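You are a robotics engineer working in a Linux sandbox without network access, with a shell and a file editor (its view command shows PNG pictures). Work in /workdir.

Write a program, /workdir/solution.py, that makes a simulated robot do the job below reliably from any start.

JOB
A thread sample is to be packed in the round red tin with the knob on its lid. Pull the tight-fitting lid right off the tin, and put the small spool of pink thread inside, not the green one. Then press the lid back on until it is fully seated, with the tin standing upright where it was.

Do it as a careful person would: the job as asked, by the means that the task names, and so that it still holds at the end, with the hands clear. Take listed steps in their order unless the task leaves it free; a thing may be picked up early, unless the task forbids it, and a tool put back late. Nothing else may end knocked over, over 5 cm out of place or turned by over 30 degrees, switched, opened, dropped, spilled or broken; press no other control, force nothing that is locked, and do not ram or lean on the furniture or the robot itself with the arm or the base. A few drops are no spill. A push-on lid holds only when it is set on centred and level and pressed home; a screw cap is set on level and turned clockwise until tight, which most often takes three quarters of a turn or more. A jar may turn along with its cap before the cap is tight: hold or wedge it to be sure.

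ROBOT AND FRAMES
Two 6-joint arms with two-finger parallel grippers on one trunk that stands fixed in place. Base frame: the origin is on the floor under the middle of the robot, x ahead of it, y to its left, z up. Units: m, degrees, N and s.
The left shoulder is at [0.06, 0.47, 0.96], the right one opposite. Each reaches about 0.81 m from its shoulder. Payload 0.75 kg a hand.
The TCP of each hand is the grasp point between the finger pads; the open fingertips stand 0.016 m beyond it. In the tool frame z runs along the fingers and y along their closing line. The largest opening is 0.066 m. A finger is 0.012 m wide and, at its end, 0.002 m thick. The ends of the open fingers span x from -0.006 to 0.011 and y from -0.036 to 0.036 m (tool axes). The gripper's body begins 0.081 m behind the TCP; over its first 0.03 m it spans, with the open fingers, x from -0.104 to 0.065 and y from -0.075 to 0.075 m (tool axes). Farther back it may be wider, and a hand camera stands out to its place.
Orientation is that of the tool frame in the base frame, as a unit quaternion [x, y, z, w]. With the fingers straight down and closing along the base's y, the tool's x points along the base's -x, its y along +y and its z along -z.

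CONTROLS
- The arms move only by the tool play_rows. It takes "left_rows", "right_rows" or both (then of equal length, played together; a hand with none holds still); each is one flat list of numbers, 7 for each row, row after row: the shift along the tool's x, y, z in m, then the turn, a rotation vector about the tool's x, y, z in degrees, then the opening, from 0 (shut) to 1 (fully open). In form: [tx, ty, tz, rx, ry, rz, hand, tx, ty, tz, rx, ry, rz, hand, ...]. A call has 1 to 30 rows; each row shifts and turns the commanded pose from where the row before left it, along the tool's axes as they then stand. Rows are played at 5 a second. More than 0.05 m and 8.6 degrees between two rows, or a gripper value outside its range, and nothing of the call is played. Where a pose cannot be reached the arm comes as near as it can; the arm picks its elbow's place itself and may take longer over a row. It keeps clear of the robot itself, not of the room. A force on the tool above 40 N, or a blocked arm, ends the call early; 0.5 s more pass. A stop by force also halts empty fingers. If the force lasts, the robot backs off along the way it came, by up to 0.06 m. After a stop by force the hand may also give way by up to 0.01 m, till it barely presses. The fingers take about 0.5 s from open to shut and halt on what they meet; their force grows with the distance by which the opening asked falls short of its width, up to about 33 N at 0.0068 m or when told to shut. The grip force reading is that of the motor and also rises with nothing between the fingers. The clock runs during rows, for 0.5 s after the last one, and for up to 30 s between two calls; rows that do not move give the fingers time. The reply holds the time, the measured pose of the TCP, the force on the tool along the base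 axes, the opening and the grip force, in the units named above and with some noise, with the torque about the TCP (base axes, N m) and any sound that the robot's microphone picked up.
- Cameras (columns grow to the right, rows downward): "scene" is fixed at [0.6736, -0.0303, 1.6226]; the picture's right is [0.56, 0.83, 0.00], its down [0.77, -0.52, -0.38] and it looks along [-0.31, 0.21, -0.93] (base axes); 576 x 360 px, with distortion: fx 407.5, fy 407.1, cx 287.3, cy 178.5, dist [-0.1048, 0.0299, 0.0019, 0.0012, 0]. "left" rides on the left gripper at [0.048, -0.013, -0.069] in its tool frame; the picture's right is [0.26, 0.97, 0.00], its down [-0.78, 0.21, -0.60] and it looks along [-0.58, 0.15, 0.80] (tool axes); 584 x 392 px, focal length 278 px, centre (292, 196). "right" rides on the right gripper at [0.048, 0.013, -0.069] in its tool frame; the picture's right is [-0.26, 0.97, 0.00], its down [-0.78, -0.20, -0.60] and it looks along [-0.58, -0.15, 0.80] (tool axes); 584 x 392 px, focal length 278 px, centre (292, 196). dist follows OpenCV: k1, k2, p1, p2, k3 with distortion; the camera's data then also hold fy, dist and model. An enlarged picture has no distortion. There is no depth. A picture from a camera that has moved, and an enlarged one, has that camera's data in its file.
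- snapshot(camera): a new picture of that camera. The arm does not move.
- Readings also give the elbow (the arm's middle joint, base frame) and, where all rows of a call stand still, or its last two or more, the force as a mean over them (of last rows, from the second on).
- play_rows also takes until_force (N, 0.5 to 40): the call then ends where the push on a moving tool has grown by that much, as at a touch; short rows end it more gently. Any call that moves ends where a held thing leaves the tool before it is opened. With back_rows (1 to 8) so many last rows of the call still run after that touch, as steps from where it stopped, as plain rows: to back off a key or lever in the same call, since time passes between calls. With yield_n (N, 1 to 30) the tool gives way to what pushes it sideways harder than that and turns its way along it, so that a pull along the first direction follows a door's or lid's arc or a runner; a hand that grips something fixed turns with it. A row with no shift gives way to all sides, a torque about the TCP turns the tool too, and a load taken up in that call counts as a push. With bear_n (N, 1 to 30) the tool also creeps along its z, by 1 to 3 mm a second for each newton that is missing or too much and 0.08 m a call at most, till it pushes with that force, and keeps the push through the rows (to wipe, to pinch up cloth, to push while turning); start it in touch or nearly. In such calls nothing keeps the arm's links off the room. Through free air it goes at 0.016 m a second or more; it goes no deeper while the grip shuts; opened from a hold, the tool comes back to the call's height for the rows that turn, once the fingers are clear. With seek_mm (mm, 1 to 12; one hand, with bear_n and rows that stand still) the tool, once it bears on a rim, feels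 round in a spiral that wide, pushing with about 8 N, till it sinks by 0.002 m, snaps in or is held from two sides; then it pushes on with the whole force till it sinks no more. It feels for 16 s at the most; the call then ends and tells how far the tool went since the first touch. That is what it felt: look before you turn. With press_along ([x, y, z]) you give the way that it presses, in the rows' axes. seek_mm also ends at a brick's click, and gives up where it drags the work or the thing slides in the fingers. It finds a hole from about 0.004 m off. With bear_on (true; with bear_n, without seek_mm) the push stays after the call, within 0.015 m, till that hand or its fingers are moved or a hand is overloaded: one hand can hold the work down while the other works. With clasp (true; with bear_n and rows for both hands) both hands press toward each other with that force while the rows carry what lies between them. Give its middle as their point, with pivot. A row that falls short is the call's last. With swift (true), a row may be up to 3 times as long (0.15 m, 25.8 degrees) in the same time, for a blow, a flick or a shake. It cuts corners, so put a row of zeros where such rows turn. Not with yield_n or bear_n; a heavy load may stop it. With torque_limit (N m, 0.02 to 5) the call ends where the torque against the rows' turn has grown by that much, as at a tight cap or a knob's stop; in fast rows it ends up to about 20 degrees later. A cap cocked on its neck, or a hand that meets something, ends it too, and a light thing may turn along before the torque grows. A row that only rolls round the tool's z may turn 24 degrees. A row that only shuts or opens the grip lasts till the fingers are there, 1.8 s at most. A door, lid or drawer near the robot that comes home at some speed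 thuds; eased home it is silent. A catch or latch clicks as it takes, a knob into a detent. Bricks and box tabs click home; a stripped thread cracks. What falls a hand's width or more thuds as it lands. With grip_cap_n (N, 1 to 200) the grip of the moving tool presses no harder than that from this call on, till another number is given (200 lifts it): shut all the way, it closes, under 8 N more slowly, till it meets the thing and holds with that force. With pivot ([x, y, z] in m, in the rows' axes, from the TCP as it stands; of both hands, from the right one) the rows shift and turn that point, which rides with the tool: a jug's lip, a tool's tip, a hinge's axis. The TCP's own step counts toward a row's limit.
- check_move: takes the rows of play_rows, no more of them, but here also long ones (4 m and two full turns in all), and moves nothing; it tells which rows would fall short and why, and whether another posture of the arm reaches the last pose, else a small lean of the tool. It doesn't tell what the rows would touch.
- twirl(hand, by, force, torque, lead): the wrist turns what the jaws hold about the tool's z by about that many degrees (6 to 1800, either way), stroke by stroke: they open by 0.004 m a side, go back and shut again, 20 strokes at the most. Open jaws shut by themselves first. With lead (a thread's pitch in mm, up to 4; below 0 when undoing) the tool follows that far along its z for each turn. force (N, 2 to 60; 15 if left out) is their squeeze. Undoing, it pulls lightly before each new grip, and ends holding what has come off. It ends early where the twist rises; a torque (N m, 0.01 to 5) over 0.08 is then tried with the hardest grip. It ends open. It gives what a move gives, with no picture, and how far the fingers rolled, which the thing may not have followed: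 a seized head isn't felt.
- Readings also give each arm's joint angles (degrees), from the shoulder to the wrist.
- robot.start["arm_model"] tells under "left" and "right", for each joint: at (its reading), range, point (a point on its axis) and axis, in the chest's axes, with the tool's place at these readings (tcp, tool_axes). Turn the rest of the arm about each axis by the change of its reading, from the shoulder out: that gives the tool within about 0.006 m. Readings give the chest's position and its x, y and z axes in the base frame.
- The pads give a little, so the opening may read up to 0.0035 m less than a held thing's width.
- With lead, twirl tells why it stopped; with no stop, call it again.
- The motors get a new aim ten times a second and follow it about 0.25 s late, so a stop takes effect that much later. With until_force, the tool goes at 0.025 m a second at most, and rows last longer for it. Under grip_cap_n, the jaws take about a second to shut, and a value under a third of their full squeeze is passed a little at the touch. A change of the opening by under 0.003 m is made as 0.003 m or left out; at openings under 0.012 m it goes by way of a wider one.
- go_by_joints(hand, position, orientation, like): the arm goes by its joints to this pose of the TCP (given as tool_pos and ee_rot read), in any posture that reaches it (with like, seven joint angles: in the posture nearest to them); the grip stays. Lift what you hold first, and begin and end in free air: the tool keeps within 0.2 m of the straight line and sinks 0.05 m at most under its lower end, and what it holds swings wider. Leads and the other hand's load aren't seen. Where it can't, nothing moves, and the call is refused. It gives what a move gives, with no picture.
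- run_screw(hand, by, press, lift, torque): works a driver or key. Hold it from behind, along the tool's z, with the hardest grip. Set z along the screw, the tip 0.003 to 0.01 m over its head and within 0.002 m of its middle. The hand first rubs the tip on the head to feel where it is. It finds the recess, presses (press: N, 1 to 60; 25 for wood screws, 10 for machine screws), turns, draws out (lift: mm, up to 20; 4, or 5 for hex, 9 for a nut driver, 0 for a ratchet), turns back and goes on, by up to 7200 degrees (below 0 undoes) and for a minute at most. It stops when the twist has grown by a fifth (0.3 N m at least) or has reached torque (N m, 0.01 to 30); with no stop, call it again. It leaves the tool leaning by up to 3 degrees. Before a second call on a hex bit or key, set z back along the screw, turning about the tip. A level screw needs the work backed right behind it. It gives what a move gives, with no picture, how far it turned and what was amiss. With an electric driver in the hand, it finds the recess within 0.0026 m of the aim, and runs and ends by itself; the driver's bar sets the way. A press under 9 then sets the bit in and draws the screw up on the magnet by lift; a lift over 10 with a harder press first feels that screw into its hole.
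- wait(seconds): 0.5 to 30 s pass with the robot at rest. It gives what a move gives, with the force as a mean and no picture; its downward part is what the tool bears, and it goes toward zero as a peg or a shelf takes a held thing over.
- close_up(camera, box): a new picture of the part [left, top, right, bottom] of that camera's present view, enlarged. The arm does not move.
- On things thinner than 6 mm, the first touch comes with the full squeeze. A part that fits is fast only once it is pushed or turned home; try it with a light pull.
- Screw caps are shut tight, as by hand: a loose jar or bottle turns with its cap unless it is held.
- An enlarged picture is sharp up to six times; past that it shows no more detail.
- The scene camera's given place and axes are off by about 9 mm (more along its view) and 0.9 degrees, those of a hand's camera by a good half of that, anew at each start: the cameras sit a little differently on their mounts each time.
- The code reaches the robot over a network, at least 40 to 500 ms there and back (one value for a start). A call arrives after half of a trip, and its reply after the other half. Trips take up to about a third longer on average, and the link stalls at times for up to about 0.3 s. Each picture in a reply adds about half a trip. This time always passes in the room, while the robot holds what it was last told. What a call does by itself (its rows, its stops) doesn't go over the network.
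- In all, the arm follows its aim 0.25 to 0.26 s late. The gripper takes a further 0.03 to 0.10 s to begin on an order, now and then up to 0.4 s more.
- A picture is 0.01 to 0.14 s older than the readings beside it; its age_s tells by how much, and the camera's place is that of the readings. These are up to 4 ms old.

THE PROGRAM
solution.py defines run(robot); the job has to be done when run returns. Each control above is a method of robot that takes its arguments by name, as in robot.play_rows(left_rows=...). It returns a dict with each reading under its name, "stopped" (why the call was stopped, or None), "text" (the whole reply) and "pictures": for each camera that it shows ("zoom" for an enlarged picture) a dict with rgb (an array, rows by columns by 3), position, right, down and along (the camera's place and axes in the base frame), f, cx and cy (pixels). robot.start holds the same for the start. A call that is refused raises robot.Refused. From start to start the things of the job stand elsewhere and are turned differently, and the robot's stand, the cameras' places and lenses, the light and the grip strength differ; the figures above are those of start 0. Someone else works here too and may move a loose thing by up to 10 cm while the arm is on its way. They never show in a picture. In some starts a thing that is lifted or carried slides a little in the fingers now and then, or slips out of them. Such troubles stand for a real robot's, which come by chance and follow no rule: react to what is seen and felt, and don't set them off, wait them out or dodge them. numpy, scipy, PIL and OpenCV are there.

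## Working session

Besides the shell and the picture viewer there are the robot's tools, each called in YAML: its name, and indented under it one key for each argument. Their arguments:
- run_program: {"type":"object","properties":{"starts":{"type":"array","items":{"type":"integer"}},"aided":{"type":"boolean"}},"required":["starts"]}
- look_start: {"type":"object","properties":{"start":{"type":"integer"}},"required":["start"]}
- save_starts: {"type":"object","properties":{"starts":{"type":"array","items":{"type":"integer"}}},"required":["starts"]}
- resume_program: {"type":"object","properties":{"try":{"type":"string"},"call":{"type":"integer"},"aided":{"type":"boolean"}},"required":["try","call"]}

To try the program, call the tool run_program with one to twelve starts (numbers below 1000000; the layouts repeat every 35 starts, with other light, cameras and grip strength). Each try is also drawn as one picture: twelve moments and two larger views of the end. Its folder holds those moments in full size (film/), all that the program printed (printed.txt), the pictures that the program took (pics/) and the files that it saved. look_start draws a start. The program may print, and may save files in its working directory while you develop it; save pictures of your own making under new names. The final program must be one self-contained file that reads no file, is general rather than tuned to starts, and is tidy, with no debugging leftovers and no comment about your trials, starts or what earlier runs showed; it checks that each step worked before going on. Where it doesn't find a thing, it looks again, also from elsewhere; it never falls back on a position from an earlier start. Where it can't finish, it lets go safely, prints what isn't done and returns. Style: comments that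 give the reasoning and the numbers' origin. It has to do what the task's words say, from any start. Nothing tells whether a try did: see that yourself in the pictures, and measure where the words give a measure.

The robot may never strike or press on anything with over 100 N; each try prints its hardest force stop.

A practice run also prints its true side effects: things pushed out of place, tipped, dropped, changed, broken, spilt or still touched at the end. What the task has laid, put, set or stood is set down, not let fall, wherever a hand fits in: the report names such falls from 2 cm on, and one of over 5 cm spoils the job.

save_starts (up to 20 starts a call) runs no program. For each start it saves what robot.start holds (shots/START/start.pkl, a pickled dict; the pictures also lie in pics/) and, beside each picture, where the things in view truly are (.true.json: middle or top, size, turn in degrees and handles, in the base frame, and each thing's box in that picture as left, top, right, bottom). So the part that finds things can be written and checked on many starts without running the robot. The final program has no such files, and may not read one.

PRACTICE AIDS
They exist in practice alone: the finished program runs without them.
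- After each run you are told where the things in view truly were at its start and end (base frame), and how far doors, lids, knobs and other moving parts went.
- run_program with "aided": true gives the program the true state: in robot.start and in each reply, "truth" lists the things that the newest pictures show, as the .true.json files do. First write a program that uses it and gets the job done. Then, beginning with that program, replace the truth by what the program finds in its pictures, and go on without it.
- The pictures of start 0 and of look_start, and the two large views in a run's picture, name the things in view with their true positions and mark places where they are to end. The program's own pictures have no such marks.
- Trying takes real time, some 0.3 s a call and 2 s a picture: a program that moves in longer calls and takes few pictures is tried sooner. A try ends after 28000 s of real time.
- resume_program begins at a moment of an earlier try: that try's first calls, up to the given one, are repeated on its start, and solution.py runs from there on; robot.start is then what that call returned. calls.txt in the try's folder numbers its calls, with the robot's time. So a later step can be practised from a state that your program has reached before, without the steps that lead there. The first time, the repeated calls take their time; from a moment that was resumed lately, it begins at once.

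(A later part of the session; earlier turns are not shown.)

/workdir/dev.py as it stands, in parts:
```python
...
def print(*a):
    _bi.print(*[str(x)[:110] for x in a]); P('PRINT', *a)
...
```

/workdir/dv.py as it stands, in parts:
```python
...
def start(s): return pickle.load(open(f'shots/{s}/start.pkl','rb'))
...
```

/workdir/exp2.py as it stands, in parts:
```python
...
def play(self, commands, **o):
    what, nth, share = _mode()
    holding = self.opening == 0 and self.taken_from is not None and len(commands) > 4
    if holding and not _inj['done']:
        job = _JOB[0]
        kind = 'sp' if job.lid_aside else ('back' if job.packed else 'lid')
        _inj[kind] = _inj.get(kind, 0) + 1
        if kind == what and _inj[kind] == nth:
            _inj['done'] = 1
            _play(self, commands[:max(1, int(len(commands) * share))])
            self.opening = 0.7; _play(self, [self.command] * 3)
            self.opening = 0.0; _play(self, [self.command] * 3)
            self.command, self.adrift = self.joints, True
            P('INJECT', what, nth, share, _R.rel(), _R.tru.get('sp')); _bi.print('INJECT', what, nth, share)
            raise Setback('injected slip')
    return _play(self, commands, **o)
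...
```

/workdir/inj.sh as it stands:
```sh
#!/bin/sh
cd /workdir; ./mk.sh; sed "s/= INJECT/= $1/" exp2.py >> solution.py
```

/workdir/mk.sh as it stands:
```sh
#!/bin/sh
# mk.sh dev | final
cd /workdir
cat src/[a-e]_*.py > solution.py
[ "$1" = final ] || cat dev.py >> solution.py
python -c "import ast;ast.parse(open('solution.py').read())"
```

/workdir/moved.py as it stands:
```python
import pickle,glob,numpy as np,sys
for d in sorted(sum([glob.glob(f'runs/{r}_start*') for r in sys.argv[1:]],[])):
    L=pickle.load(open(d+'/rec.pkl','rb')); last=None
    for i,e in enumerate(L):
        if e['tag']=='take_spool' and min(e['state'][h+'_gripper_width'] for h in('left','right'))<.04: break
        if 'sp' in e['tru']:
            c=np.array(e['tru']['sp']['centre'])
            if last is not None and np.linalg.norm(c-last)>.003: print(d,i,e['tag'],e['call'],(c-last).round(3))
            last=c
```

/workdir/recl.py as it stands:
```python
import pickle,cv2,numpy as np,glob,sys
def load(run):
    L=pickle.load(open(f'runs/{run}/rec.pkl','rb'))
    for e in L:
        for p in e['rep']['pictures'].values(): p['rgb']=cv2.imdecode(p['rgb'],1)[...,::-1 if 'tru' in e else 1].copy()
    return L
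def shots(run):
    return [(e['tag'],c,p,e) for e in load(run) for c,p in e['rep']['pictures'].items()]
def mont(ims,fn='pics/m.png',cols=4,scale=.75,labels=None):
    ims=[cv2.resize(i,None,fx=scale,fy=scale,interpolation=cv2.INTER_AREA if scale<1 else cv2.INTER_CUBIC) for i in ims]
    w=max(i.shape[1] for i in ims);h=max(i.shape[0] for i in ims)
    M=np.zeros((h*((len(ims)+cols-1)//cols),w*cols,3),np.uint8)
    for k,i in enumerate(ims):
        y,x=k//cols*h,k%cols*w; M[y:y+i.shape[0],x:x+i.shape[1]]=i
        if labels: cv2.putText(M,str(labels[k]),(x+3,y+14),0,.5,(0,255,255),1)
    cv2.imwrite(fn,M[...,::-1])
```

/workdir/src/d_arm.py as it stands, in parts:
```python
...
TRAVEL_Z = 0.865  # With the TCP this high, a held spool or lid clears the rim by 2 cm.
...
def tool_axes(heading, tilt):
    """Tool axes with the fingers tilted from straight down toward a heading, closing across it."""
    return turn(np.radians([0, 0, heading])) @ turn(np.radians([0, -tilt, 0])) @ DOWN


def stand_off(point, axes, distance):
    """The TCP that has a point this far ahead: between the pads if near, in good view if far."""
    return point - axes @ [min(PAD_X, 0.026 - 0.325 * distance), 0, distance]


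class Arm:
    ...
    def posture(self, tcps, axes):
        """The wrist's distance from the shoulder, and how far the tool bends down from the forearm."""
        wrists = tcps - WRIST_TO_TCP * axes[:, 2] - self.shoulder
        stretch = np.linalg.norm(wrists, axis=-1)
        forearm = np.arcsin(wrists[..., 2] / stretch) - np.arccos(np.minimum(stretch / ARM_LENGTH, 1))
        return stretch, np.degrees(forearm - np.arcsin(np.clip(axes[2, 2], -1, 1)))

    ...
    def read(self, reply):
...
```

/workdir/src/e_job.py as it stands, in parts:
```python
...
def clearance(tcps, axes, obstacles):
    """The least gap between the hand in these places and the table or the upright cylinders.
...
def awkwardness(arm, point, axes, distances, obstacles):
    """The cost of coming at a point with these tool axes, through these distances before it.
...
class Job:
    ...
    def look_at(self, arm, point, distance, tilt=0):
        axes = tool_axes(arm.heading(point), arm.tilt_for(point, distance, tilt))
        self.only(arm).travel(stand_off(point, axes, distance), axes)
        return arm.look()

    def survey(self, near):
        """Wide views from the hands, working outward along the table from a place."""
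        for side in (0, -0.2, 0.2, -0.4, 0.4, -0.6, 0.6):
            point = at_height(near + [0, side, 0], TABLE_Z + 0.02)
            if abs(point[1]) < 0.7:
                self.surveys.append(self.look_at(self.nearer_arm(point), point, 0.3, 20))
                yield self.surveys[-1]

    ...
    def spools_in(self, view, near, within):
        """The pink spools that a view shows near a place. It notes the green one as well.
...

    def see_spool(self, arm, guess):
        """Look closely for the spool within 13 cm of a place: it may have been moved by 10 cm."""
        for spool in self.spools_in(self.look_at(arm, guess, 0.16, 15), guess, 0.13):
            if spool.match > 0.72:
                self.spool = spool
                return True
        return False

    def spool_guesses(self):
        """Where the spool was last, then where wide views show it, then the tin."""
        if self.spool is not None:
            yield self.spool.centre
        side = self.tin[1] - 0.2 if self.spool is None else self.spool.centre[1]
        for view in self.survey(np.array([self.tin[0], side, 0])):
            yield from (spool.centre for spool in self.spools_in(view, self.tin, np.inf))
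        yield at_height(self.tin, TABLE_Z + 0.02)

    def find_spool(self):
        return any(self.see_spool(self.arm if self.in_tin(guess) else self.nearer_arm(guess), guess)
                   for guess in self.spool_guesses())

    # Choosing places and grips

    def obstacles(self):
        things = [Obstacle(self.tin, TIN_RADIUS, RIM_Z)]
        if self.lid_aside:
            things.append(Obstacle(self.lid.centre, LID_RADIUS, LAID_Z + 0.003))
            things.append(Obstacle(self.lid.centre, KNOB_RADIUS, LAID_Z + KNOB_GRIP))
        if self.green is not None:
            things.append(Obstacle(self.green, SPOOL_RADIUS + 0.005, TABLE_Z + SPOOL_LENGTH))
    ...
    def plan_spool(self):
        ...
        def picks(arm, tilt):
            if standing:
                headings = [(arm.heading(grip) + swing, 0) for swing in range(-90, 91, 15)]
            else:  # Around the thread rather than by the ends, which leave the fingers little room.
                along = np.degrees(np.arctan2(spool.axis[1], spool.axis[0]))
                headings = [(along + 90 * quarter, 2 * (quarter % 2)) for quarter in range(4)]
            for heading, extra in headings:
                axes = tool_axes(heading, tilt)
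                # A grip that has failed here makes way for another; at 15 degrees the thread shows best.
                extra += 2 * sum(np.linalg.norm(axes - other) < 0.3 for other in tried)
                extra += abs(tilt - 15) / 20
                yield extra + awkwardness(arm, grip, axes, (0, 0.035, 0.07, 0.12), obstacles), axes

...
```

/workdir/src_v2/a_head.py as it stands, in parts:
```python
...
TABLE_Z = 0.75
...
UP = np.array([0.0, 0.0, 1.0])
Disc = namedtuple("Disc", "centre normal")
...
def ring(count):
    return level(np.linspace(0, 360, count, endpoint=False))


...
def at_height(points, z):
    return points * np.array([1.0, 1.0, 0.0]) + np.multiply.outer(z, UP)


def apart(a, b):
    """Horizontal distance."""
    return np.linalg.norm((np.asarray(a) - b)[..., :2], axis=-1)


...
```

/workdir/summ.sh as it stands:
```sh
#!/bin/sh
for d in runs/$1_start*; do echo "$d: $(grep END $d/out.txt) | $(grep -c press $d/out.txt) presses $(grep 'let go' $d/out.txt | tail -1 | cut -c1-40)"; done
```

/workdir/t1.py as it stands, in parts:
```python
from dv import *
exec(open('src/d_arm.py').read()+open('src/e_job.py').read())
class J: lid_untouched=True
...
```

View /workdir/pics/m.png

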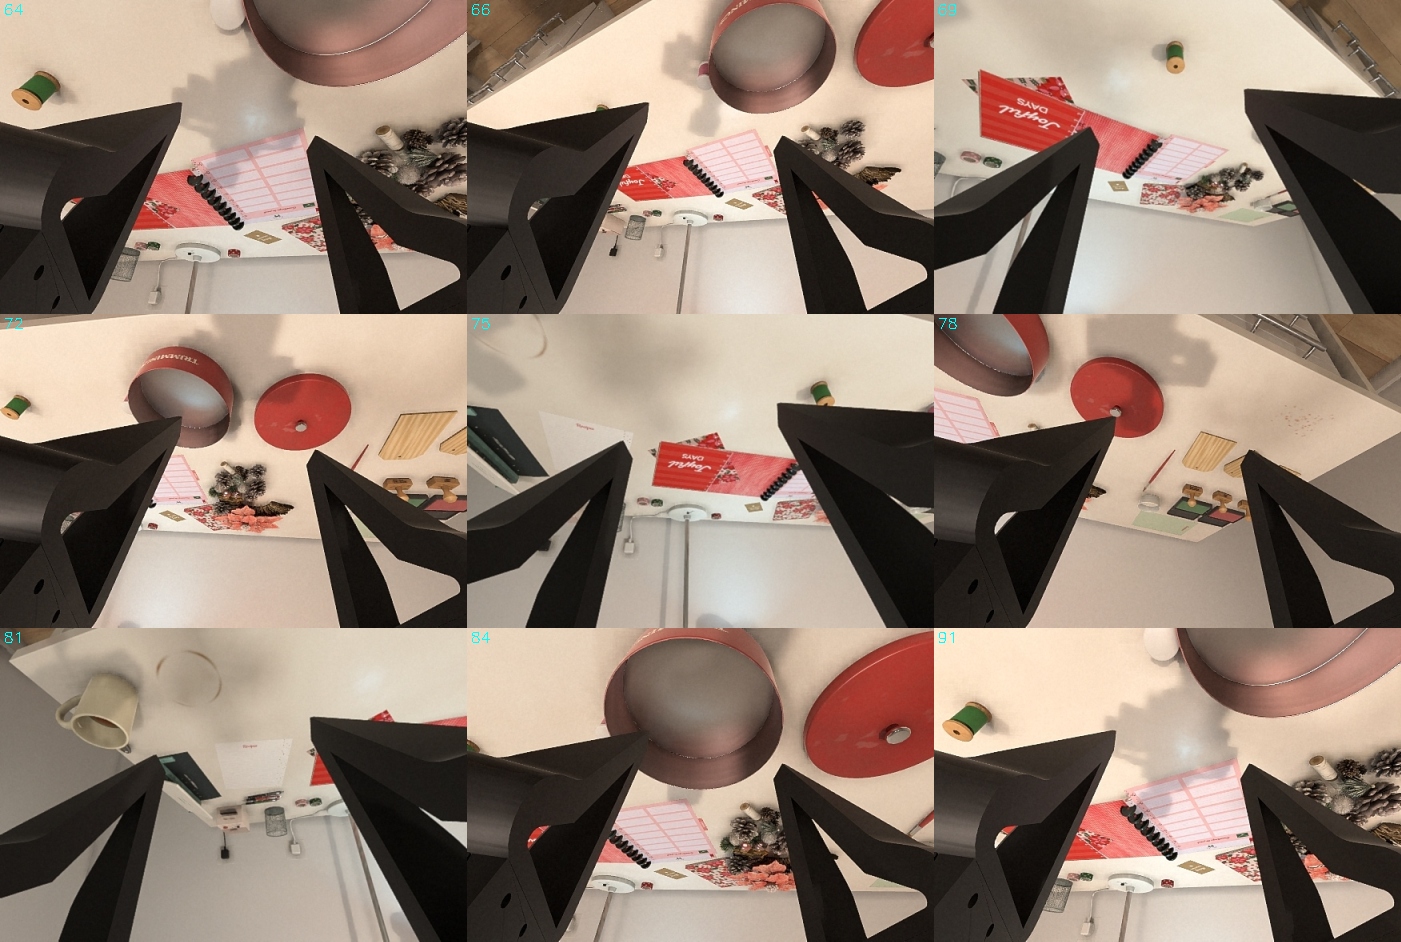

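```bash
cd /workdir && python - <<'E'
p='src/e_job.py'; s=open(p).read()
a=s.index("    def see_spool(self"); b=s.index("    # Choosing places and grips")
s=s[:a]+'''    def see_spool(self, arm, guess):
        """Look closely for the spool within 13 cm of a place: it may have been moved by 10 cm."""
        for spool in self.spools_in(self.look_at(arm, guess, 0.16, 15), guess, 0.13):
            if spool.match > 0.72:
                self.spool = spool
                return True
        return False

    def spool_guesses(self):
        """Where the spool was last, then where wide views show it, then in and around the tin."""
        if self.spool is not None:
            yield self.spool.centre
        side = self.tin[1] - 0.2 if self.spool is None else self.spool.centre[1]
        for view in self.survey(np.array([self.tin[0], side, 0])):
            yield from (spool.centre for spool in self.spools_in(view, self.tin, np.inf))
        yield from at_height(self.tin + 0.12 * np.vstack([0 * UP, ring(4)]), TABLE_Z + 0.02)

    def find_spool(self):
        """Try each guess with either arm that reaches, as the tin may hide it from the nearer one."""
        for guess in self.spool_guesses():
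            for arm in sorted(self.arms, key=lambda arm: apart(arm.shoulder, guess)):
                if apart(arm.shoulder, guess) < 0.8 and self.see_spool(arm, guess):
                    return True
        return False

'''+s[b:]
open(p,'w').write(s)
E
./inj.sh "[('sp',2,.35)]"
```

```text
(no output)
```

run_program:
  starts: [66,64,53,43]
  aided: true

```text
start 66: the program ran to its end; ended at 322 s after 152 calls; force stops 0; side effects: none; picture: runs/022_start66/film.png
truly, at the start (base frame, m): trimmings tin middle [0.455, 0.238, 0.78], turned -90.0 degrees; thread spool middle [0.523, 0.114, 0.771], turned -6.0 degrees; thread spool middle [0.455, -0.112, 0.771], turned -90.0 degrees; lid middle [0.455, 0.238, 0.813], turned -90.0 degrees; frosted pine cone middle [0.687, 0.357, 0.765], turned -90.0 degrees; frosted cone pick middle [0.695, 0.312, 0.773], turned -90.0 degrees; birch stick middle [0.676, 0.282, 0.757], turned -152.0 degrees; plywood plaque middle [0.58, 0.66, 0.752], turned -87.0 degrees; birch stick middle [0.713, 0.302, 0.756], turned -152.0 degrees; frosted pine cone middle [0.747, 0.353, 0.774], turned -90.0 degrees; frosted pine cone middle [0.723, 0.266, 0.77], turned -90.0 degrees
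truly, at the end (base frame, m): mug middle [0.415, -0.75, 0.797], turned -110.0 degrees; lid middle [0.459, 0.234, 0.813], turned -91.0 degrees; plywood plaque middle [0.58, 0.66, 0.752], turned -87.0 degrees
truly, parts that move: planner front cover turns from -2 (shut) to 190 (open) degrees: 184.8 at the start, 184.8 to 184.8 on the way, 184.8 at the end
Setback: the spool is no longer where it was seen
INJECT sp 2 0.35
Setback: injected slip
Done: the pink spool is in the closed tin.

start 64: the program ran to its end; ended at 221 s after 127 calls; force stops 0; side effects: none; picture: runs/022_start64/film.png
truly, at the start (base frame, m): trimmings tin middle [0.505, 0.148, 0.78], turned -90.0 degrees; thread spool middle [0.496, 0.027, 0.771], turned 150.0 degrees; lid middle [0.505, 0.148, 0.813], turned -90.0 degrees; thread spool middle [0.505, -0.202, 0.771], turned -90.0 degrees; birch stick middle [0.726, 0.282, 0.757], turned -152.0 degrees; frosted cone pick middle [0.745, 0.312, 0.773], turned -90.0 degrees; frosted pine cone middle [0.737, 0.357, 0.765], turned -90.0 degrees
truly, at the end (base frame, m): trimmings tin middle [0.506, 0.147, 0.78], turned -90.0 degrees; thread spool middle [0.64, 0.207, 0.764], turned -88.0 degrees; lid middle [0.481, 0.355, 0.767], turned -69.0 degrees; mug middle [0.465, -0.75, 0.797], turned -110.0 degrees
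truly, parts that move: planner front cover turns from -2 (shut) to 190 (open) degrees: 184.8 at the start, 184.8 to 184.8 on the way, 184.8 at the end; planner back cover turns from 0 (shut) to 190 (open) degrees: 184.8 at the start, 184.8 to 184.8 on the way, 184.8 at the end
INJECT sp 2 0.35
Setback: injected slip
Setback: no hand can get at the pink spool
Setback: no hand can get at the pink spool
Setback: no hand can get at the pink spool
Setback: no hand can get at the pink spool
Setback: no hand can get at the pink spool
Setback: no hand can get at the pink spool
Setback: no hand can get at the pink spool
Not done: the pink spool is not in the tin; the lid is not pressed back on.

start 53: the program ran to its end; ended at 303 s after 154 calls; force stops 0; side effects: none; picture: runs/022_start53/film.png
truly, at the start (base frame, m): trimmings tin middle [0.505, -0.112, 0.78], turned -90.0 degrees; thread spool middle [0.473, -0.237, 0.771], turned -156.0 degrees; lid middle [0.505, -0.112, 0.813], turned -90.0 degrees; thread spool middle [0.505, -0.462, 0.771], turned -90.0 degrees
truly, at the end (base frame, m): trimmings tin middle [0.509, -0.11, 0.78], turned -90.0 degrees; thread spool middle [0.535, -0.09, 0.768], turned -51.0 degrees; thread spool middle [0.505, -0.462, 0.771], turned -90.0 degrees; mug middle [0.465, -0.75, 0.797], turned -110.0 degrees
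truly, parts that move: planner back cover turns from 0 (shut) to 190 (open) degrees: 184.8 at the start, 184.8 to 184.8 on the way, 184.8 at the end; planner front cover turns from -2 (shut) to 190 (open) degrees: 184.8 at the start, 184.8 to 184.8 on the way, 184.8 at the end; top right pedestal drawer slides from 0 (shut) to 393 (open) mm: 0 at the start, 0 to 0 on the way, 0 at the end; second right pedestal drawer slides from 0 (shut) to 393 (open) mm: 0 at the start, 0 to 0 on the way, 0 at the end; punch lever turns from 0 (shut) to 24 (open) degrees: -0 at the start, -0 to -0 on the way, -0 at the end; punch dies slides from 0 (shut) to 7 (open) mm: -0 at the start, -0 to -0 on the way, -0 at the end
Setback: the spool is no longer where it was seen
INJECT sp 2 0.35
Setback: injected slip
Done: the pink spool is in the closed tin.

start 43: the program ran to its end; ended at 342 s after 154 calls; force stops 0; side effects: none; picture: runs/022_start43/film.png
truly, at the start (base frame, m): trimmings tin middle [0.455, -0.056, 0.78], turned -90.0 degrees; thread spool middle [0.524, -0.208, 0.771], turned 156.0 degrees; lid middle [0.455, -0.056, 0.813], turned -90.0 degrees; thread spool middle [0.455, -0.406, 0.771], turned -90.0 degrees
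truly, at the end (base frame, m): trimmings tin middle [0.456, -0.056, 0.78], turned -90.0 degrees; thread spool middle [0.47, -0.045, 0.775], turned 45.0 degrees; mug middle [0.415, -0.7, 0.797], turned -110.0 degrees; thread spool middle [0.455, -0.406, 0.771], turned -90.0 degrees; teaspoon middle [0.5, -0.765, 0.757], turned -2.0 degrees
truly, parts that move: planner back cover turns from 0 (shut) to 190 (open) degrees: 184.8 at the start, 184.8 to 184.8 on the way, 184.8 at the end; planner front cover turns from -2 (shut) to 190 (open) degrees: 184.8 at the start, 184.8 to 184.8 on the way, 184.8 at the end; punch lever turns from 0 (shut) to 24 (open) degrees: -0 at the start, -0 to -0 on the way, -0 at the end; punch dies slides from 0 (shut) to 7 (open) mm: -0 at the start, -0 to -0 on the way, -0 at the end
INJECT sp 2 0.35
Setback: injected slip
Done: the pink spool is in the closed tin.
```

```bash
cd /workdir && cut -c1-200 runs/022_start64/out.txt | awk '/INJECT/{f=1} f' | grep -E 'INJ|pink|plan|took|PRINT|let go|lowered' | head -8; cat > t6.py <<'E'
import pickle,sys
exec(''.join(open(f'src/{f}').read() for f in('a_head.py','b_vision.py','c_spool.py','d_arm.py','e_job.py')))
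np.set_printoptions(precision=3,suppress=True,linewidth=190)
class R: pass
r=R(); r.start=pickle.load(open('shots/29/start.pkl','rb')); j=Job(r)
j.tin=np.array([.506,.147,.81]); j.lid_aside=True; j.lid=Disc(np.array([.481,.355,.765]),UP)
grip=np.array([.64,.207,.769]); ob=j.obstacles()
for arm in j.arms[:1]:
  for h in (-88,2,92):
    for t in range(5,56,5):
        ax=tool_axes(h,t); tcps=np.array([stand_off(grip,ax,d) for d in (0,.035,.07,.12)]); T=np.vstack([tcps, at_height(tcps, np.maximum(tcps[:, 2], TRAVEL_Z))])
        st,b=arm.posture(T,ax); print(h,t,round(st.max(),3),round(b.min()),round(clearance(T,ax,ob),4),round(awkwardness(arm,grip,ax,(0,.035,.07,.12),ob),1))
E
python t6.py
```

```text
INJECT sp 2 0.35 tin [506. 147. 780.] lid-tin [-25. 208. -46.] tilt 0 {'name': 'thread spool', 'centre': [0.64, 0.207, 0.764], 'size': [0.028, 0.028, 0.043], 'yaw': -88.0, 'tilt': 90, 'foot_top_z': [0
PRINT Setback: injected slip
  let go False tin [506. 147. 780.] lid-tin [-25. 208. -46.] tilt 0 90
  [68] pink [667.8 185.6 765.8] L 0.84 vs [ 27.8 -21.4   1.8];
  [72] pink [638.7 221.1 764.7] L 0.76 vs [-1.3 14.1  0.7];
  [76] pink [669.4 180.6 764.9] L 0.84 vs [ 29.4 -26.4   0.9];
  [78] pink [641.4 204.8 765.4] L 0.93 vs [ 1.4 -2.2  1.4];
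PRINT Setback: no hand can get at the pink spool
-88 5 0.639 86 0.0073 inf
-88 10 0.632 81 0.0096 inf
-88 15 0.625 75 0.0119 inf
-88 20 0.618 70 0.014 inf
-88 25 0.611 60 0.0161 inf
-88 30 0.605 50 0.0182 inf
-88 35 0.6 42 0.0201 inf
-88 40 0.595 34 0.0219 7.4
-88 45 0.59 27 0.0181 6.7
-88 50 0.589 20 0.0114 7.2
-88 55 0.588 13 0.0058 9.9
2 5 0.633 86 0.0109 inf
2 10 0.618 78 0.0054 inf
2 15 0.602 64 -0.0004 inf
2 20 0.587 53 -0.0066 23.3
2 25 0.572 43 -0.013 27.1
2 30 0.557 34 -0.0167 31.4
2 35 0.544 24 -0.0181 33.0
2 40 0.53 15 -0.0234 39.1
2 45 0.518 5 -0.0272 inf
2 50 0.51 -5 -0.0357 inf
2 55 0.503 -14 -0.0445 inf
92 5 0.668 86 0.0026 inf
92 10 0.681 81 0.0011 inf
92 15 0.694 75 0.0002 inf
92 20 0.707 70 -0.0005 inf
92 25 0.72 64 -0.0011 inf
92 30 0.733 59 -0.0055 inf
92 35 0.747 53 -0.0094 inf
92 40 0.76 47 -0.0081 inf
92 45 0.772 41 -0.0119 inf
92 50 0.784 35 -0.0139 inf
92 55 0.794 29 -0.0132 inf
```

```bash
cd /workdir && python - <<'E'
p='src/e_job.py'; s=open(p).read()
s=s.replace('''            else:  # Around the thread rather than by the ends, which leave the fingers little room.
                along = np.degrees(np.arctan2(spool.axis[1], spool.axis[0]))
                headings = [(along + 90 * quarter, 2 * (quarter % 2)) for quarter in range(4)]
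''','''            else:  # Around the thread, if need be askew; the ends leave the fingers little room.
                along = np.degrees(np.arctan2(spool.axis[1], spool.axis[0]))
                headings = [(along + side + askew, extra) for side in (0, 180)
                            for askew, extra in ((0, 0), (-20, 1), (20, 1), (90, 2))]
''')
open(p,'w').write(s)
E
sed -i "s/kind = 'sp' if job.lid_aside else ('back' if job.packed else 'lid')/kind = 'sp' if job.lid_aside else ('back' if job.packed else 'lid')/" exp2.py
./inj.sh "[('lid',2,.7),('lid',3,.3),('lid',3,.5),('lid',3,.7),('back',3,.4),('back',3,.7),('back',2,.8)]"
```

```text
(no output)
```

run_program:
  starts: [24,27,26,29,43,53,32]
  aided: true

```text
start 24: the program ran to its end; ended at 253 s after 130 calls; force stops 0; side effects: none; picture: runs/023_start24/film.png
truly, at the start (base frame, m): trimmings tin middle [0.455, 0.259, 0.78], turned -90.0 degrees; thread spool middle [0.491, 0.057, 0.771], turned -60.0 degrees; thread spool middle [0.455, -0.091, 0.771], turned -90.0 degrees; lid middle [0.455, 0.259, 0.813], turned -90.0 degrees
truly, at the end (base frame, m): trimmings tin middle [0.459, 0.26, 0.78], turned -91.0 degrees; mug middle [0.415, -0.7, 0.797], turned -110.0 degrees; lid middle [0.459, 0.26, 0.813], turned -94.0 degrees
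truly, parts that move: planner front cover turns from -2 (shut) to 190 (open) degrees: 184.8 at the start, 184.8 to 184.8 on the way, 184.8 at the end; planner back cover turns from 0 (shut) to 190 (open) degrees: 184.8 at the start, 184.8 to 184.8 on the way, 184.8 at the end
INJECT lid 3 0.7
Setback: injected slip
Done: the pink spool is in the closed tin.

start 27: the program ran to its end; ended at 250 s after 130 calls; force stops 0; side effects: none; picture: runs/023_start27/film.png
truly, at the start (base frame, m): trimmings tin middle [0.505, 0.197, 0.78], turned -90.0 degrees; thread spool middle [0.442, 0.047, 0.771], turned -168.0 degrees; lid middle [0.505, 0.197, 0.813], turned -90.0 degrees; thread spool middle [0.505, -0.153, 0.771], turned -90.0 degrees
truly, at the end (base frame, m): trimmings tin middle [0.508, 0.194, 0.78], turned -90.0 degrees; mug middle [0.465, -0.7, 0.797], turned -110.0 degrees
truly, parts that move: planner front cover turns from -2 (shut) to 190 (open) degrees: 184.8 at the start, 184.8 to 184.8 on the way, 184.8 at the end; planner back cover turns from 0 (shut) to 190 (open) degrees: 184.8 at the start, 184.8 to 184.8 on the way, 184.8 at the end
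INJECT lid 3 0.3
Setback: injected slip
Done: the pink spool is in the closed tin.

start 26: the program ran to its end; ended at 376 s after 192 calls; force stops 0; side effects: none; picture: runs/023_start26/film.png
truly, at the start (base frame, m): trimmings tin middle [0.405, 0.007, 0.78], turned -90.0 degrees; thread spool middle [0.365, -0.284, 0.771], turned -15.0 degrees; lid middle [0.405, 0.007, 0.813], turned -90.0 degrees; thread spool middle [0.405, -0.343, 0.771], turned -90.0 degrees; card list page middle [0.698, 0.086, 0.758], its own corners [[0.576, 0.176, 0.754], [0.584, -0.004, 0.762], [0.819, 0.007, 0.763], [0.811, 0.187, 0.754]], 100% lying open; cards divider middle [0.699, 0.087, 0.757], its own corners [[0.577, 0.174, 0.753], [0.587, -0.006, 0.762], [0.821, 0.007, 0.762], [0.811, 0.187, 0.753]], 100% lying open; card list page middle [0.7, 0.085, 0.758], its own corners [[0.577, 0.173, 0.753], [0.588, -0.006, 0.762], [0.823, 0.009, 0.762], [0.811, 0.188, 0.753]], 100% lying open; birch stick middle [0.626, 0.282, 0.757], turned -152.0 degrees; floral sheet middle [0.698, -0.266, 0.751], its own corners [[0.554, -0.258, 0.75], [0.651, -0.41, 0.75], [0.849, -0.283, 0.75], [0.752, -0.131, 0.755]], 100% lying open
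truly, at the end (base frame, m): trimmings tin middle [0.408, 0.003, 0.78], turned -90.0 degrees; thread spool middle [0.405, -0.343, 0.771], turned -90.0 degrees; mug middle [0.365, -0.75, 0.797], turned -110.0 degrees; plywood plaque middle [0.53, 0.66, 0.752], turned -87.0 degrees; plywood gift tag middle [0.526, 0.765, 0.752], turned -109.0 degrees
truly, parts that move: planner front cover turns from -2 (shut) to 190 (open) degrees: 184.8 at the start, 184.8 to 184.8 on the way, 184.8 at the end; planner back cover turns from 0 (shut) to 190 (open) degrees: 184.8 at the start, 184.8 to 184.8 on the way, 184.8 at the end; top right pedestal drawer slides from 0 (shut) to 393 (open) mm: 0 at the start, 0 to 0 on the way, 0 at the end
Setback: the spool is no longer where it was seen
INJECT back 3 0.7
Setback: injected slip
Done: the pink spool is in the closed tin.

start 29: the program ran to its end; ended at 289 s after 164 calls; force stops 0; side effects: none; picture: runs/023_start29/film.png
truly, at the start (base frame, m): trimmings tin middle [0.505, 0.148, 0.78], turned -90.0 degrees; thread spool middle [0.496, 0.027, 0.771], turned 150.0 degrees; lid middle [0.505, 0.148, 0.813], turned -90.0 degrees; thread spool middle [0.505, -0.202, 0.771], turned -90.0 degrees; birch stick middle [0.726, 0.282, 0.757], turned -152.0 degrees; frosted cone pick middle [0.745, 0.312, 0.773], turned -90.0 degrees; frosted pine cone middle [0.737, 0.357, 0.765], turned -90.0 degrees
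truly, at the end (base frame, m): trimmings tin middle [0.509, 0.147, 0.78], turned -89.0 degrees; mug middle [0.465, -0.75, 0.797], turned -110.0 degrees
truly, parts that move: planner front cover turns from -2 (shut) to 190 (open) degrees: 184.8 at the start, 184.8 to 184.8 on the way, 184.8 at the end; planner back cover turns from 0 (shut) to 190 (open) degrees: 184.8 at the start, 184.8 to 184.8 on the way, 184.8 at the end
INJECT back 3 0.7
Setback: injected slip
Done: the pink spool is in the closed tin.

start 43: the program ran to its end; ended at 298 s after 137 calls; force stops 0; side effects: none; picture: runs/023_start43/film.png
truly, at the start (base frame, m): trimmings tin middle [0.455, -0.056, 0.78], turned -90.0 degrees; thread spool middle [0.524, -0.208, 0.771], turned 156.0 degrees; lid middle [0.455, -0.056, 0.813], turned -90.0 degrees; thread spool middle [0.455, -0.406, 0.771], turned -90.0 degrees
truly, at the end (base frame, m): thread spool middle [0.472, -0.041, 0.775], turned 173.0 degrees; mug middle [0.415, -0.7, 0.797], turned -110.0 degrees; thread spool middle [0.455, -0.406, 0.771], turned -90.0 degrees; teaspoon middle [0.5, -0.765, 0.757], turned -2.0 degrees
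truly, parts that move: planner back cover turns from 0 (shut) to 190 (open) degrees: 184.8 at the start, 184.8 to 184.8 on the way, 184.8 at the end; planner front cover turns from -2 (shut) to 190 (open) degrees: 184.8 at the start, 184.8 to 184.8 on the way, 184.8 at the end; punch lever turns from 0 (shut) to 24 (open) degrees: -0 at the start, -0 to -0 on the way, -0 at the end; punch dies slides from 0 (shut) to 7 (open) mm: -0 at the start, -0 to -0 on the way, -0 at the end
INJECT lid 3 0.7
Setback: injected slip
Done: the pink spool is in the closed tin.

start 53: the program ran to its end; ended at 254 s after 128 calls; force stops 0; side effects: none; picture: runs/023_start53/film.png
truly, at the start (base frame, m): trimmings tin middle [0.505, -0.112, 0.78], turned -90.0 degrees; thread spool middle [0.473, -0.237, 0.771], turned -156.0 degrees; lid middle [0.505, -0.112, 0.813], turned -90.0 degrees; thread spool middle [0.505, -0.462, 0.771], turned -90.0 degrees
truly, at the end (base frame, m): trimmings tin middle [0.509, -0.112, 0.78], turned -89.0 degrees; thread spool middle [0.524, -0.1, 0.775], turned 169.0 degrees; thread spool middle [0.505, -0.462, 0.771], turned -90.0 degrees; mug middle [0.465, -0.75, 0.797], turned -110.0 degrees
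truly, parts that move: planner back cover turns from 0 (shut) to 190 (open) degrees: 184.8 at the start, 184.8 to 184.8 on the way, 184.8 at the end; planner front cover turns from -2 (shut) to 190 (open) degrees: 184.8 at the start, 184.8 to 184.8 on the way, 184.8 at the end; top right pedestal drawer slides from 0 (shut) to 393 (open) mm: 0 at the start, 0 to 0 on the way, 0 at the end; second right pedestal drawer slides from 0 (shut) to 393 (open) mm: 0 at the start, 0 to 0 on the way, 0 at the end; punch lever turns from 0 (shut) to 24 (open) degrees: -0 at the start, -0 to -0 on the way, -0 at the end; punch dies slides from 0 (shut) to 7 (open) mm: -0 at the start, -0 to -0 on the way, -0 at the end
INJECT lid 2 0.7
Setback: injected slip
Done: the pink spool is in the closed tin.

start 32: the program ran to its end; ended at 262 s after 138 calls; force stops 0; side effects: none; picture: runs/023_start32/film.png
truly, at the start (base frame, m): trimmings tin middle [0.455, 0.208, 0.78], turned -90.0 degrees; thread spool middle [0.38, -0.023, 0.771], turned 136.0 degrees; thread spool middle [0.455, -0.142, 0.771], turned -90.0 degrees; lid middle [0.455, 0.208, 0.813], turned -90.0 degrees; frosted pine cone middle [0.687, 0.407, 0.765], turned -90.0 degrees; birch stick middle [0.676, 0.332, 0.757], turned -152.0 degrees; frosted cone pick middle [0.695, 0.362, 0.773], turned -90.0 degrees
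truly, at the end (base frame, m): trimmings tin middle [0.457, 0.203, 0.78], turned -90.0 degrees; mug middle [0.415, -0.7, 0.797], turned -110.0 degrees; lid middle [0.457, 0.203, 0.813], turned -94.0 degrees; teaspoon middle [0.5, -0.765, 0.757], turned -2.0 degrees
truly, parts that move: planner front cover turns from -2 (shut) to 190 (open) degrees: 184.8 at the start, 184.8 to 184.8 on the way, 184.8 at the end; planner back cover turns from 0 (shut) to 190 (open) degrees: 184.8 at the start, 184.8 to 184.8 on the way, 184.8 at the end
INJECT lid 3 0.3
Setback: injected slip
Done: the pink spool is in the closed tin.
```

```bash
cd /workdir && ./summ.sh 023; grep -h '^INJECT' runs/023*/out.txt | cut -c1-90; python moved.py 021 022 023
```

```text
runs/023_start24: END t 253.3 tin [459. 260. 780.] lid-tin [ 0.  0. -0.] tilt 0 | 3 presses   let go True tin [459. 260. 780.] lid-t
runs/023_start26: END t 375.6 tin [408.   3. 780.] lid-tin [ 0.  0. -0.] tilt 0 | 3 presses   let go True tin [408.   3. 780.] lid-t
runs/023_start27: END t 250.4 tin [508. 194. 780.] lid-tin [ 0.  0. -0.] tilt 0 | 3 presses   let go True tin [508. 194. 780.] lid-t
runs/023_start29: END t 289.2 tin [509. 147. 780.] lid-tin [ 0.  0. -0.] tilt 0 | 3 presses   let go True tin [509. 147. 780.] lid-t
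runs/023_start32: END t 261.6 tin [457. 203. 780.] lid-tin [ 0.  0. -0.] tilt 0 | 3 presses   let go True tin [457. 203. 780.] lid-t
runs/023_start43: END t 298.3 tin [454. -60. 780.] lid-tin [ 5.  8. -0.] tilt 0 | 3 presses   let go True tin [454. -60. 780.] lid-t
runs/023_start53: END t 253.7 tin [ 509. -112.  780.] lid-tin [ 0.  0. -0.] tilt 0 | 3 presses   let go True tin [ 509. -112.  780.] li
INJECT lid 3 0.7 tin [455. 260. 780.] lid-tin [ 0. -1.  1.] tilt 0 {'name': 'thread spool'
INJECT back 3 0.7 tin [405.   8. 780.] lid-tin [-25. 100. -11.] tilt 25 {'name': 'thread s
INJECT lid 3 0.3 tin [504. 198. 780.] lid-tin [-4.  0.  7.] tilt 6 {'name': 'thread spool'
INJECT back 3 0.7 tin [504. 149. 780.] lid-tin [-3. 45.  8.] tilt 13 {'name': 'thread spoo
INJECT lid 3 0.3 tin [454. 207. 780.] lid-tin [-24.  98. -10.] tilt 26 {'name': 'thread sp
INJECT lid 3 0.7 tin [455. -56. 780.] lid-tin [ 0. -7.  7.] tilt 6 {'name': 'thread spool'
INJECT lid 2 0.7 tin [ 502. -115.  780.] lid-tin [ 2. -3.  7.] tilt 6 {'name': 'thread spo
runs/022_start53 48 take_spool play_rows [-0.011 -0.085  0.   ]
runs/022_start66 46 take_spool play_rows [ 0.045 -0.028  0.   ]
runs/023_start26 55 take_spool play_rows [-0.018  0.05   0.   ]
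```

View /workdir/runs/023_start29/film.png

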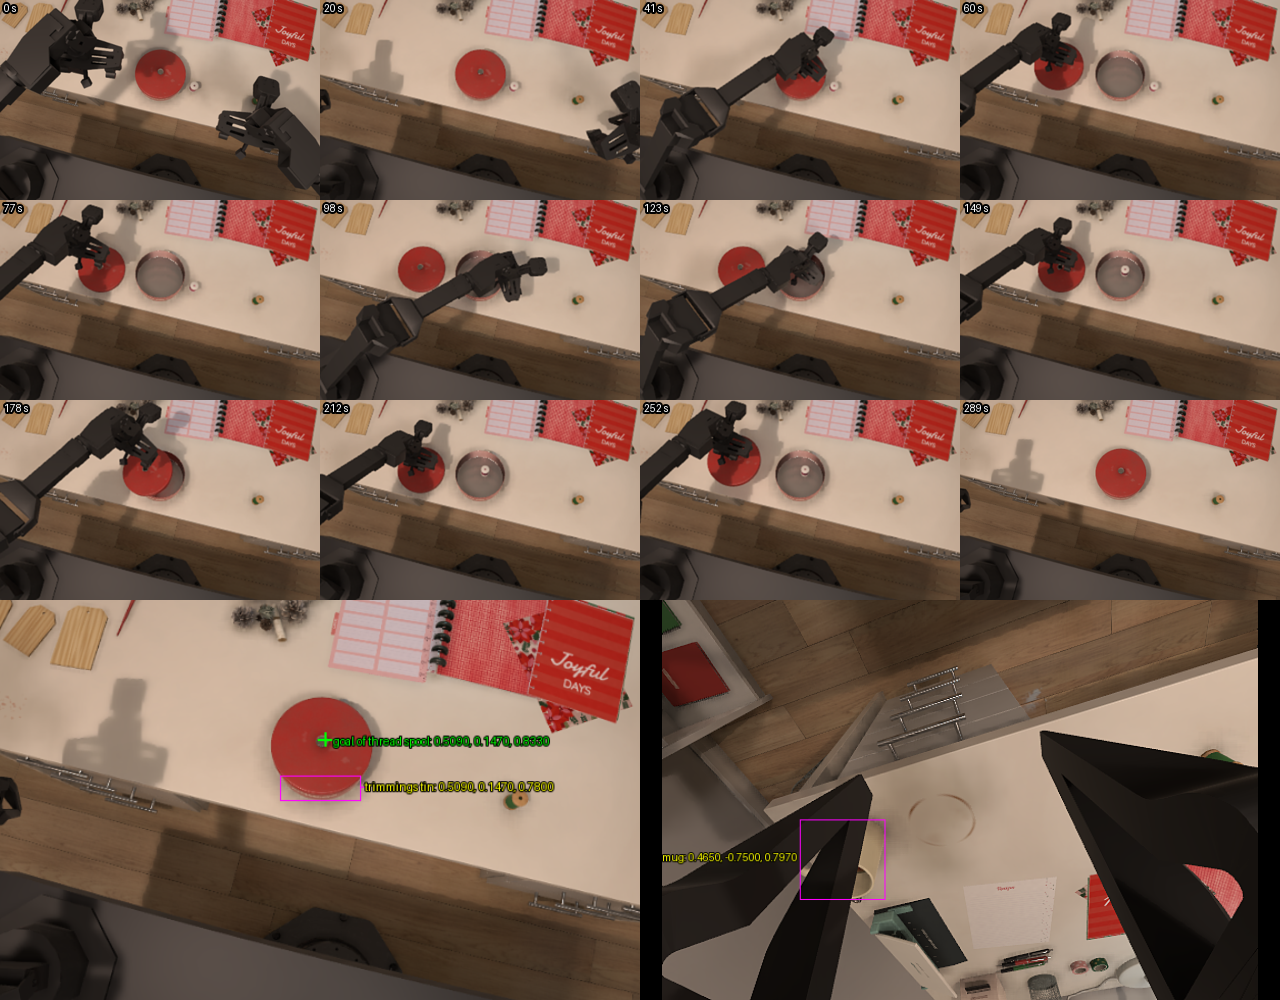

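```bash
cd /workdir && tail -22 runs/023_start43/out.txt | cut -c1-190; cat > t5.py <<'E'
from recl import *
L=load('023_start43')
for i in range(len(L)-16,len(L)): print(i,L[i]['call'],[(t['name'][:3],t['centre']) for t in L[i]['rep'].get('truth',[])],L[i]['rep'].get('heard'))
E
python t5.py; ls runs/023_start43/film
```

```text
== carry_lid t=249.9 call=117
  mv r [461.3 -55.8 886.1] e [-0.9  0.5 -3.9] r 0.4 F [-21.3, -23.7, -4.0] w 0.0189 tin [454. -60. 780.] lid-tin [ 0.  0. 55.] tilt 0
  [119] fit lid [457.8 -61.1 865.9] n [0.3 0.1] sup 0.89 vs true [ 3.8 -1.1 -0.1]
  mv r [450.3 -65.8 863.1] e [-0.9  0.1 -4.7] r 0.5 F [19.6, 18.0, -3.4] w 0.0189 tin [454. -60. 780.] lid-tin [-9. -8. 31.] tilt 6
  mv r [450.7 -66.  843.1] e [-0.5 -0.1 -0.7] r 0.5 F [5.7, 5.6, 6.6] w 0.0189 tin [454. -60. 780.] lid-tin [-9. -8. 11.] tilt 7
  mv r [458.6 -57.5 839.8] e [-2.3 -1.6 -2. ] r 0.8 F [-19.3, -19.9, 0.2] w 0.0189 tin [454. -60. 780.] lid-tin [-1.  0.  8.] tilt 6
  mv r [464.  -52.4 832.6] e [-2.1 -1.8 -0.7] r 0.7 F [-22.7, -24.5, -0.1] w 0.0189 tin [454. -60. 780.] lid-tin [3. 4. 1.] tilt 1
  mv r [465.3 -51.1 831.1] e [-0.8 -0.5  2.8] r 0.4 F [-21.0, -21.4, 6.2] w 0.0189 tin [454. -60. 780.] lid-tin [ 4.  5. -0.] tilt 0
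  mv r [463.8 -52.5 830.5] e [ 1.4 -0.3  1.3] r 0.1 F [22.3, 20.9, -3.5] w 0.0189 tin [454. -60. 780.] lid-tin [ 3.  4. -1.] tilt 0
== press_home t=273.4 call=126
  press 14 True [466.5 -49.2 831. ] F [8.3, 7.5, 16.8] d [ 0.2 -2.  -0.9  0.   0.2 -0.1] tin [454. -60. 780.] lid-tin [ 5.  7. -0.] tilt 0
  press 5 True [466.4 -49.1 831.1] F [-3.2, -4.5, 8.7] d [ 0.2 -2.  -0.9  0.   0.2 -0.1] tin [454. -60. 780.] lid-tin [ 5.  7. -0.] tilt 0
  mv r [461.3 -51.9 841.6] e [ -7.3  -1.2 -23.4] r 2.6 F [-4.4, -4.3, -8.7] w 0.0329 
  mv r [465.8 -53.2 844.4] e [ -2.8  -2.5 -20.6] r 1.9 F [16.1, 17.0, -3.3] w 0.0329 
  anchor r [468.9 -51.3 864.2]
  let go True tin [454. -60. 780.] lid-tin [ 5.  8. -0.] tilt 0 0
  mv r [458.5 -57.2 870.3] e [-0.9 -0.2 -0.9] r 0.2 F [21.9, 23.4, -1.9] w 0.0659 
  [135] fit lid [462.7 -52.5 810.4] n [0.3 0.1] sup 0.96 vs true [ 3.7 -0.5 -0.6]
  mv r [ 401.5 -195.   966. ] e [-0.4  0.2  6. ] r 0.7 F [13.5, 11.2, 0.7] w 0.0659 
  anchor r [ 273.4 -517.  1027.8]
PRINT Done: the pink spool is in the closed tin.
END t 298.3 tin [454. -60. 780.] lid-tin [ 5.  8. -0.] tilt 0
122 play_rows [('thr', [0.467, -0.048, 0.775]), ('lid', [0.453, -0.06, 0.821]), ('thr', [0.455, -0.406, 0.771])] None
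123 play_rows [('thr', [0.469, -0.046, 0.775]), ('lid', [0.457, -0.056, 0.814]), ('thr', [0.455, -0.406, 0.771])] None
124 play_rows [('thr', [0.471, -0.044, 0.775]), ('lid', [0.458, -0.055, 0.813]), ('thr', [0.455, -0.406, 0.771])] snap
125 play_rows [('thr', [0.47, -0.045, 0.776]), ('lid', [0.457, -0.056, 0.812]), ('thr', [0.455, -0.406, 0.771])] pop
126 play_rows [('thr', [0.472, -0.042, 0.775]), ('lid', [0.459, -0.053, 0.813]), ('thr', [0.455, -0.406, 0.771])] snap
127 play_rows [('thr', [0.472, -0.042, 0.775]), ('lid', [0.459, -0.053, 0.813]), ('thr', [0.455, -0.406, 0.771])] None
128 play_rows [('thr', [0.472, -0.042, 0.775]), ('lid', [0.459, -0.053, 0.813]), ('thr', [0.455, -0.406, 0.771])] None
129 play_rows [('thr', [0.472, -0.041, 0.775]), ('lid', [0.459, -0.052, 0.813]), ('thr', [0.455, -0.406, 0.771])] None
130 play_rows [('thr', [0.472, -0.041, 0.775]), ('lid', [0.459, -0.052, 0.813]), ('thr', [0.455, -0.406, 0.771])] None
131 play_rows [('thr', [0.472, -0.041, 0.775]), ('lid', [0.459, -0.052, 0.813]), ('thr', [0.455, -0.406, 0.771])] None
132 go_by_joints [('thr', [0.472, -0.041, 0.775]), ('lid', [0.459, -0.052, 0.813]), ('thr', [0.455, -0.406, 0.771])] None
133 play_rows [('thr', [0.472, -0.041, 0.775]), ('lid', [0.459, -0.052, 0.813]), ('thr', [0.455, -0.406, 0.771])] None
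134 play_rows [('thr', [0.472, -0.041, 0.775]), ('lid', [0.459, -0.052, 0.813]), ('thr', [0.455, -0.406, 0.771])] None
135 snapshot [('thr', [0.472, -0.041, 0.775]), ('lid', [0.459, -0.052, 0.813]), ('thr', [0.455, -0.406, 0.771])] None
136 play_rows [('thr', [0.472, -0.041, 0.775]), ('lid', [0.459, -0.052, 0.813]), ('thr', [0.455, -0.406, 0.771])] None
137 go_by_joints [('thr', [0.472, -0.041, 0.775]), ('thr', [0.455, -0.406, 0.771])] None
00_0s.png
01_18s.png
02_40s.png
03_57s.png
04_75s.png
05_92s.png
06_122s.png
07_144s.png
08_174s.png
09_208s.png
10_257s.png
11_298s.png
```

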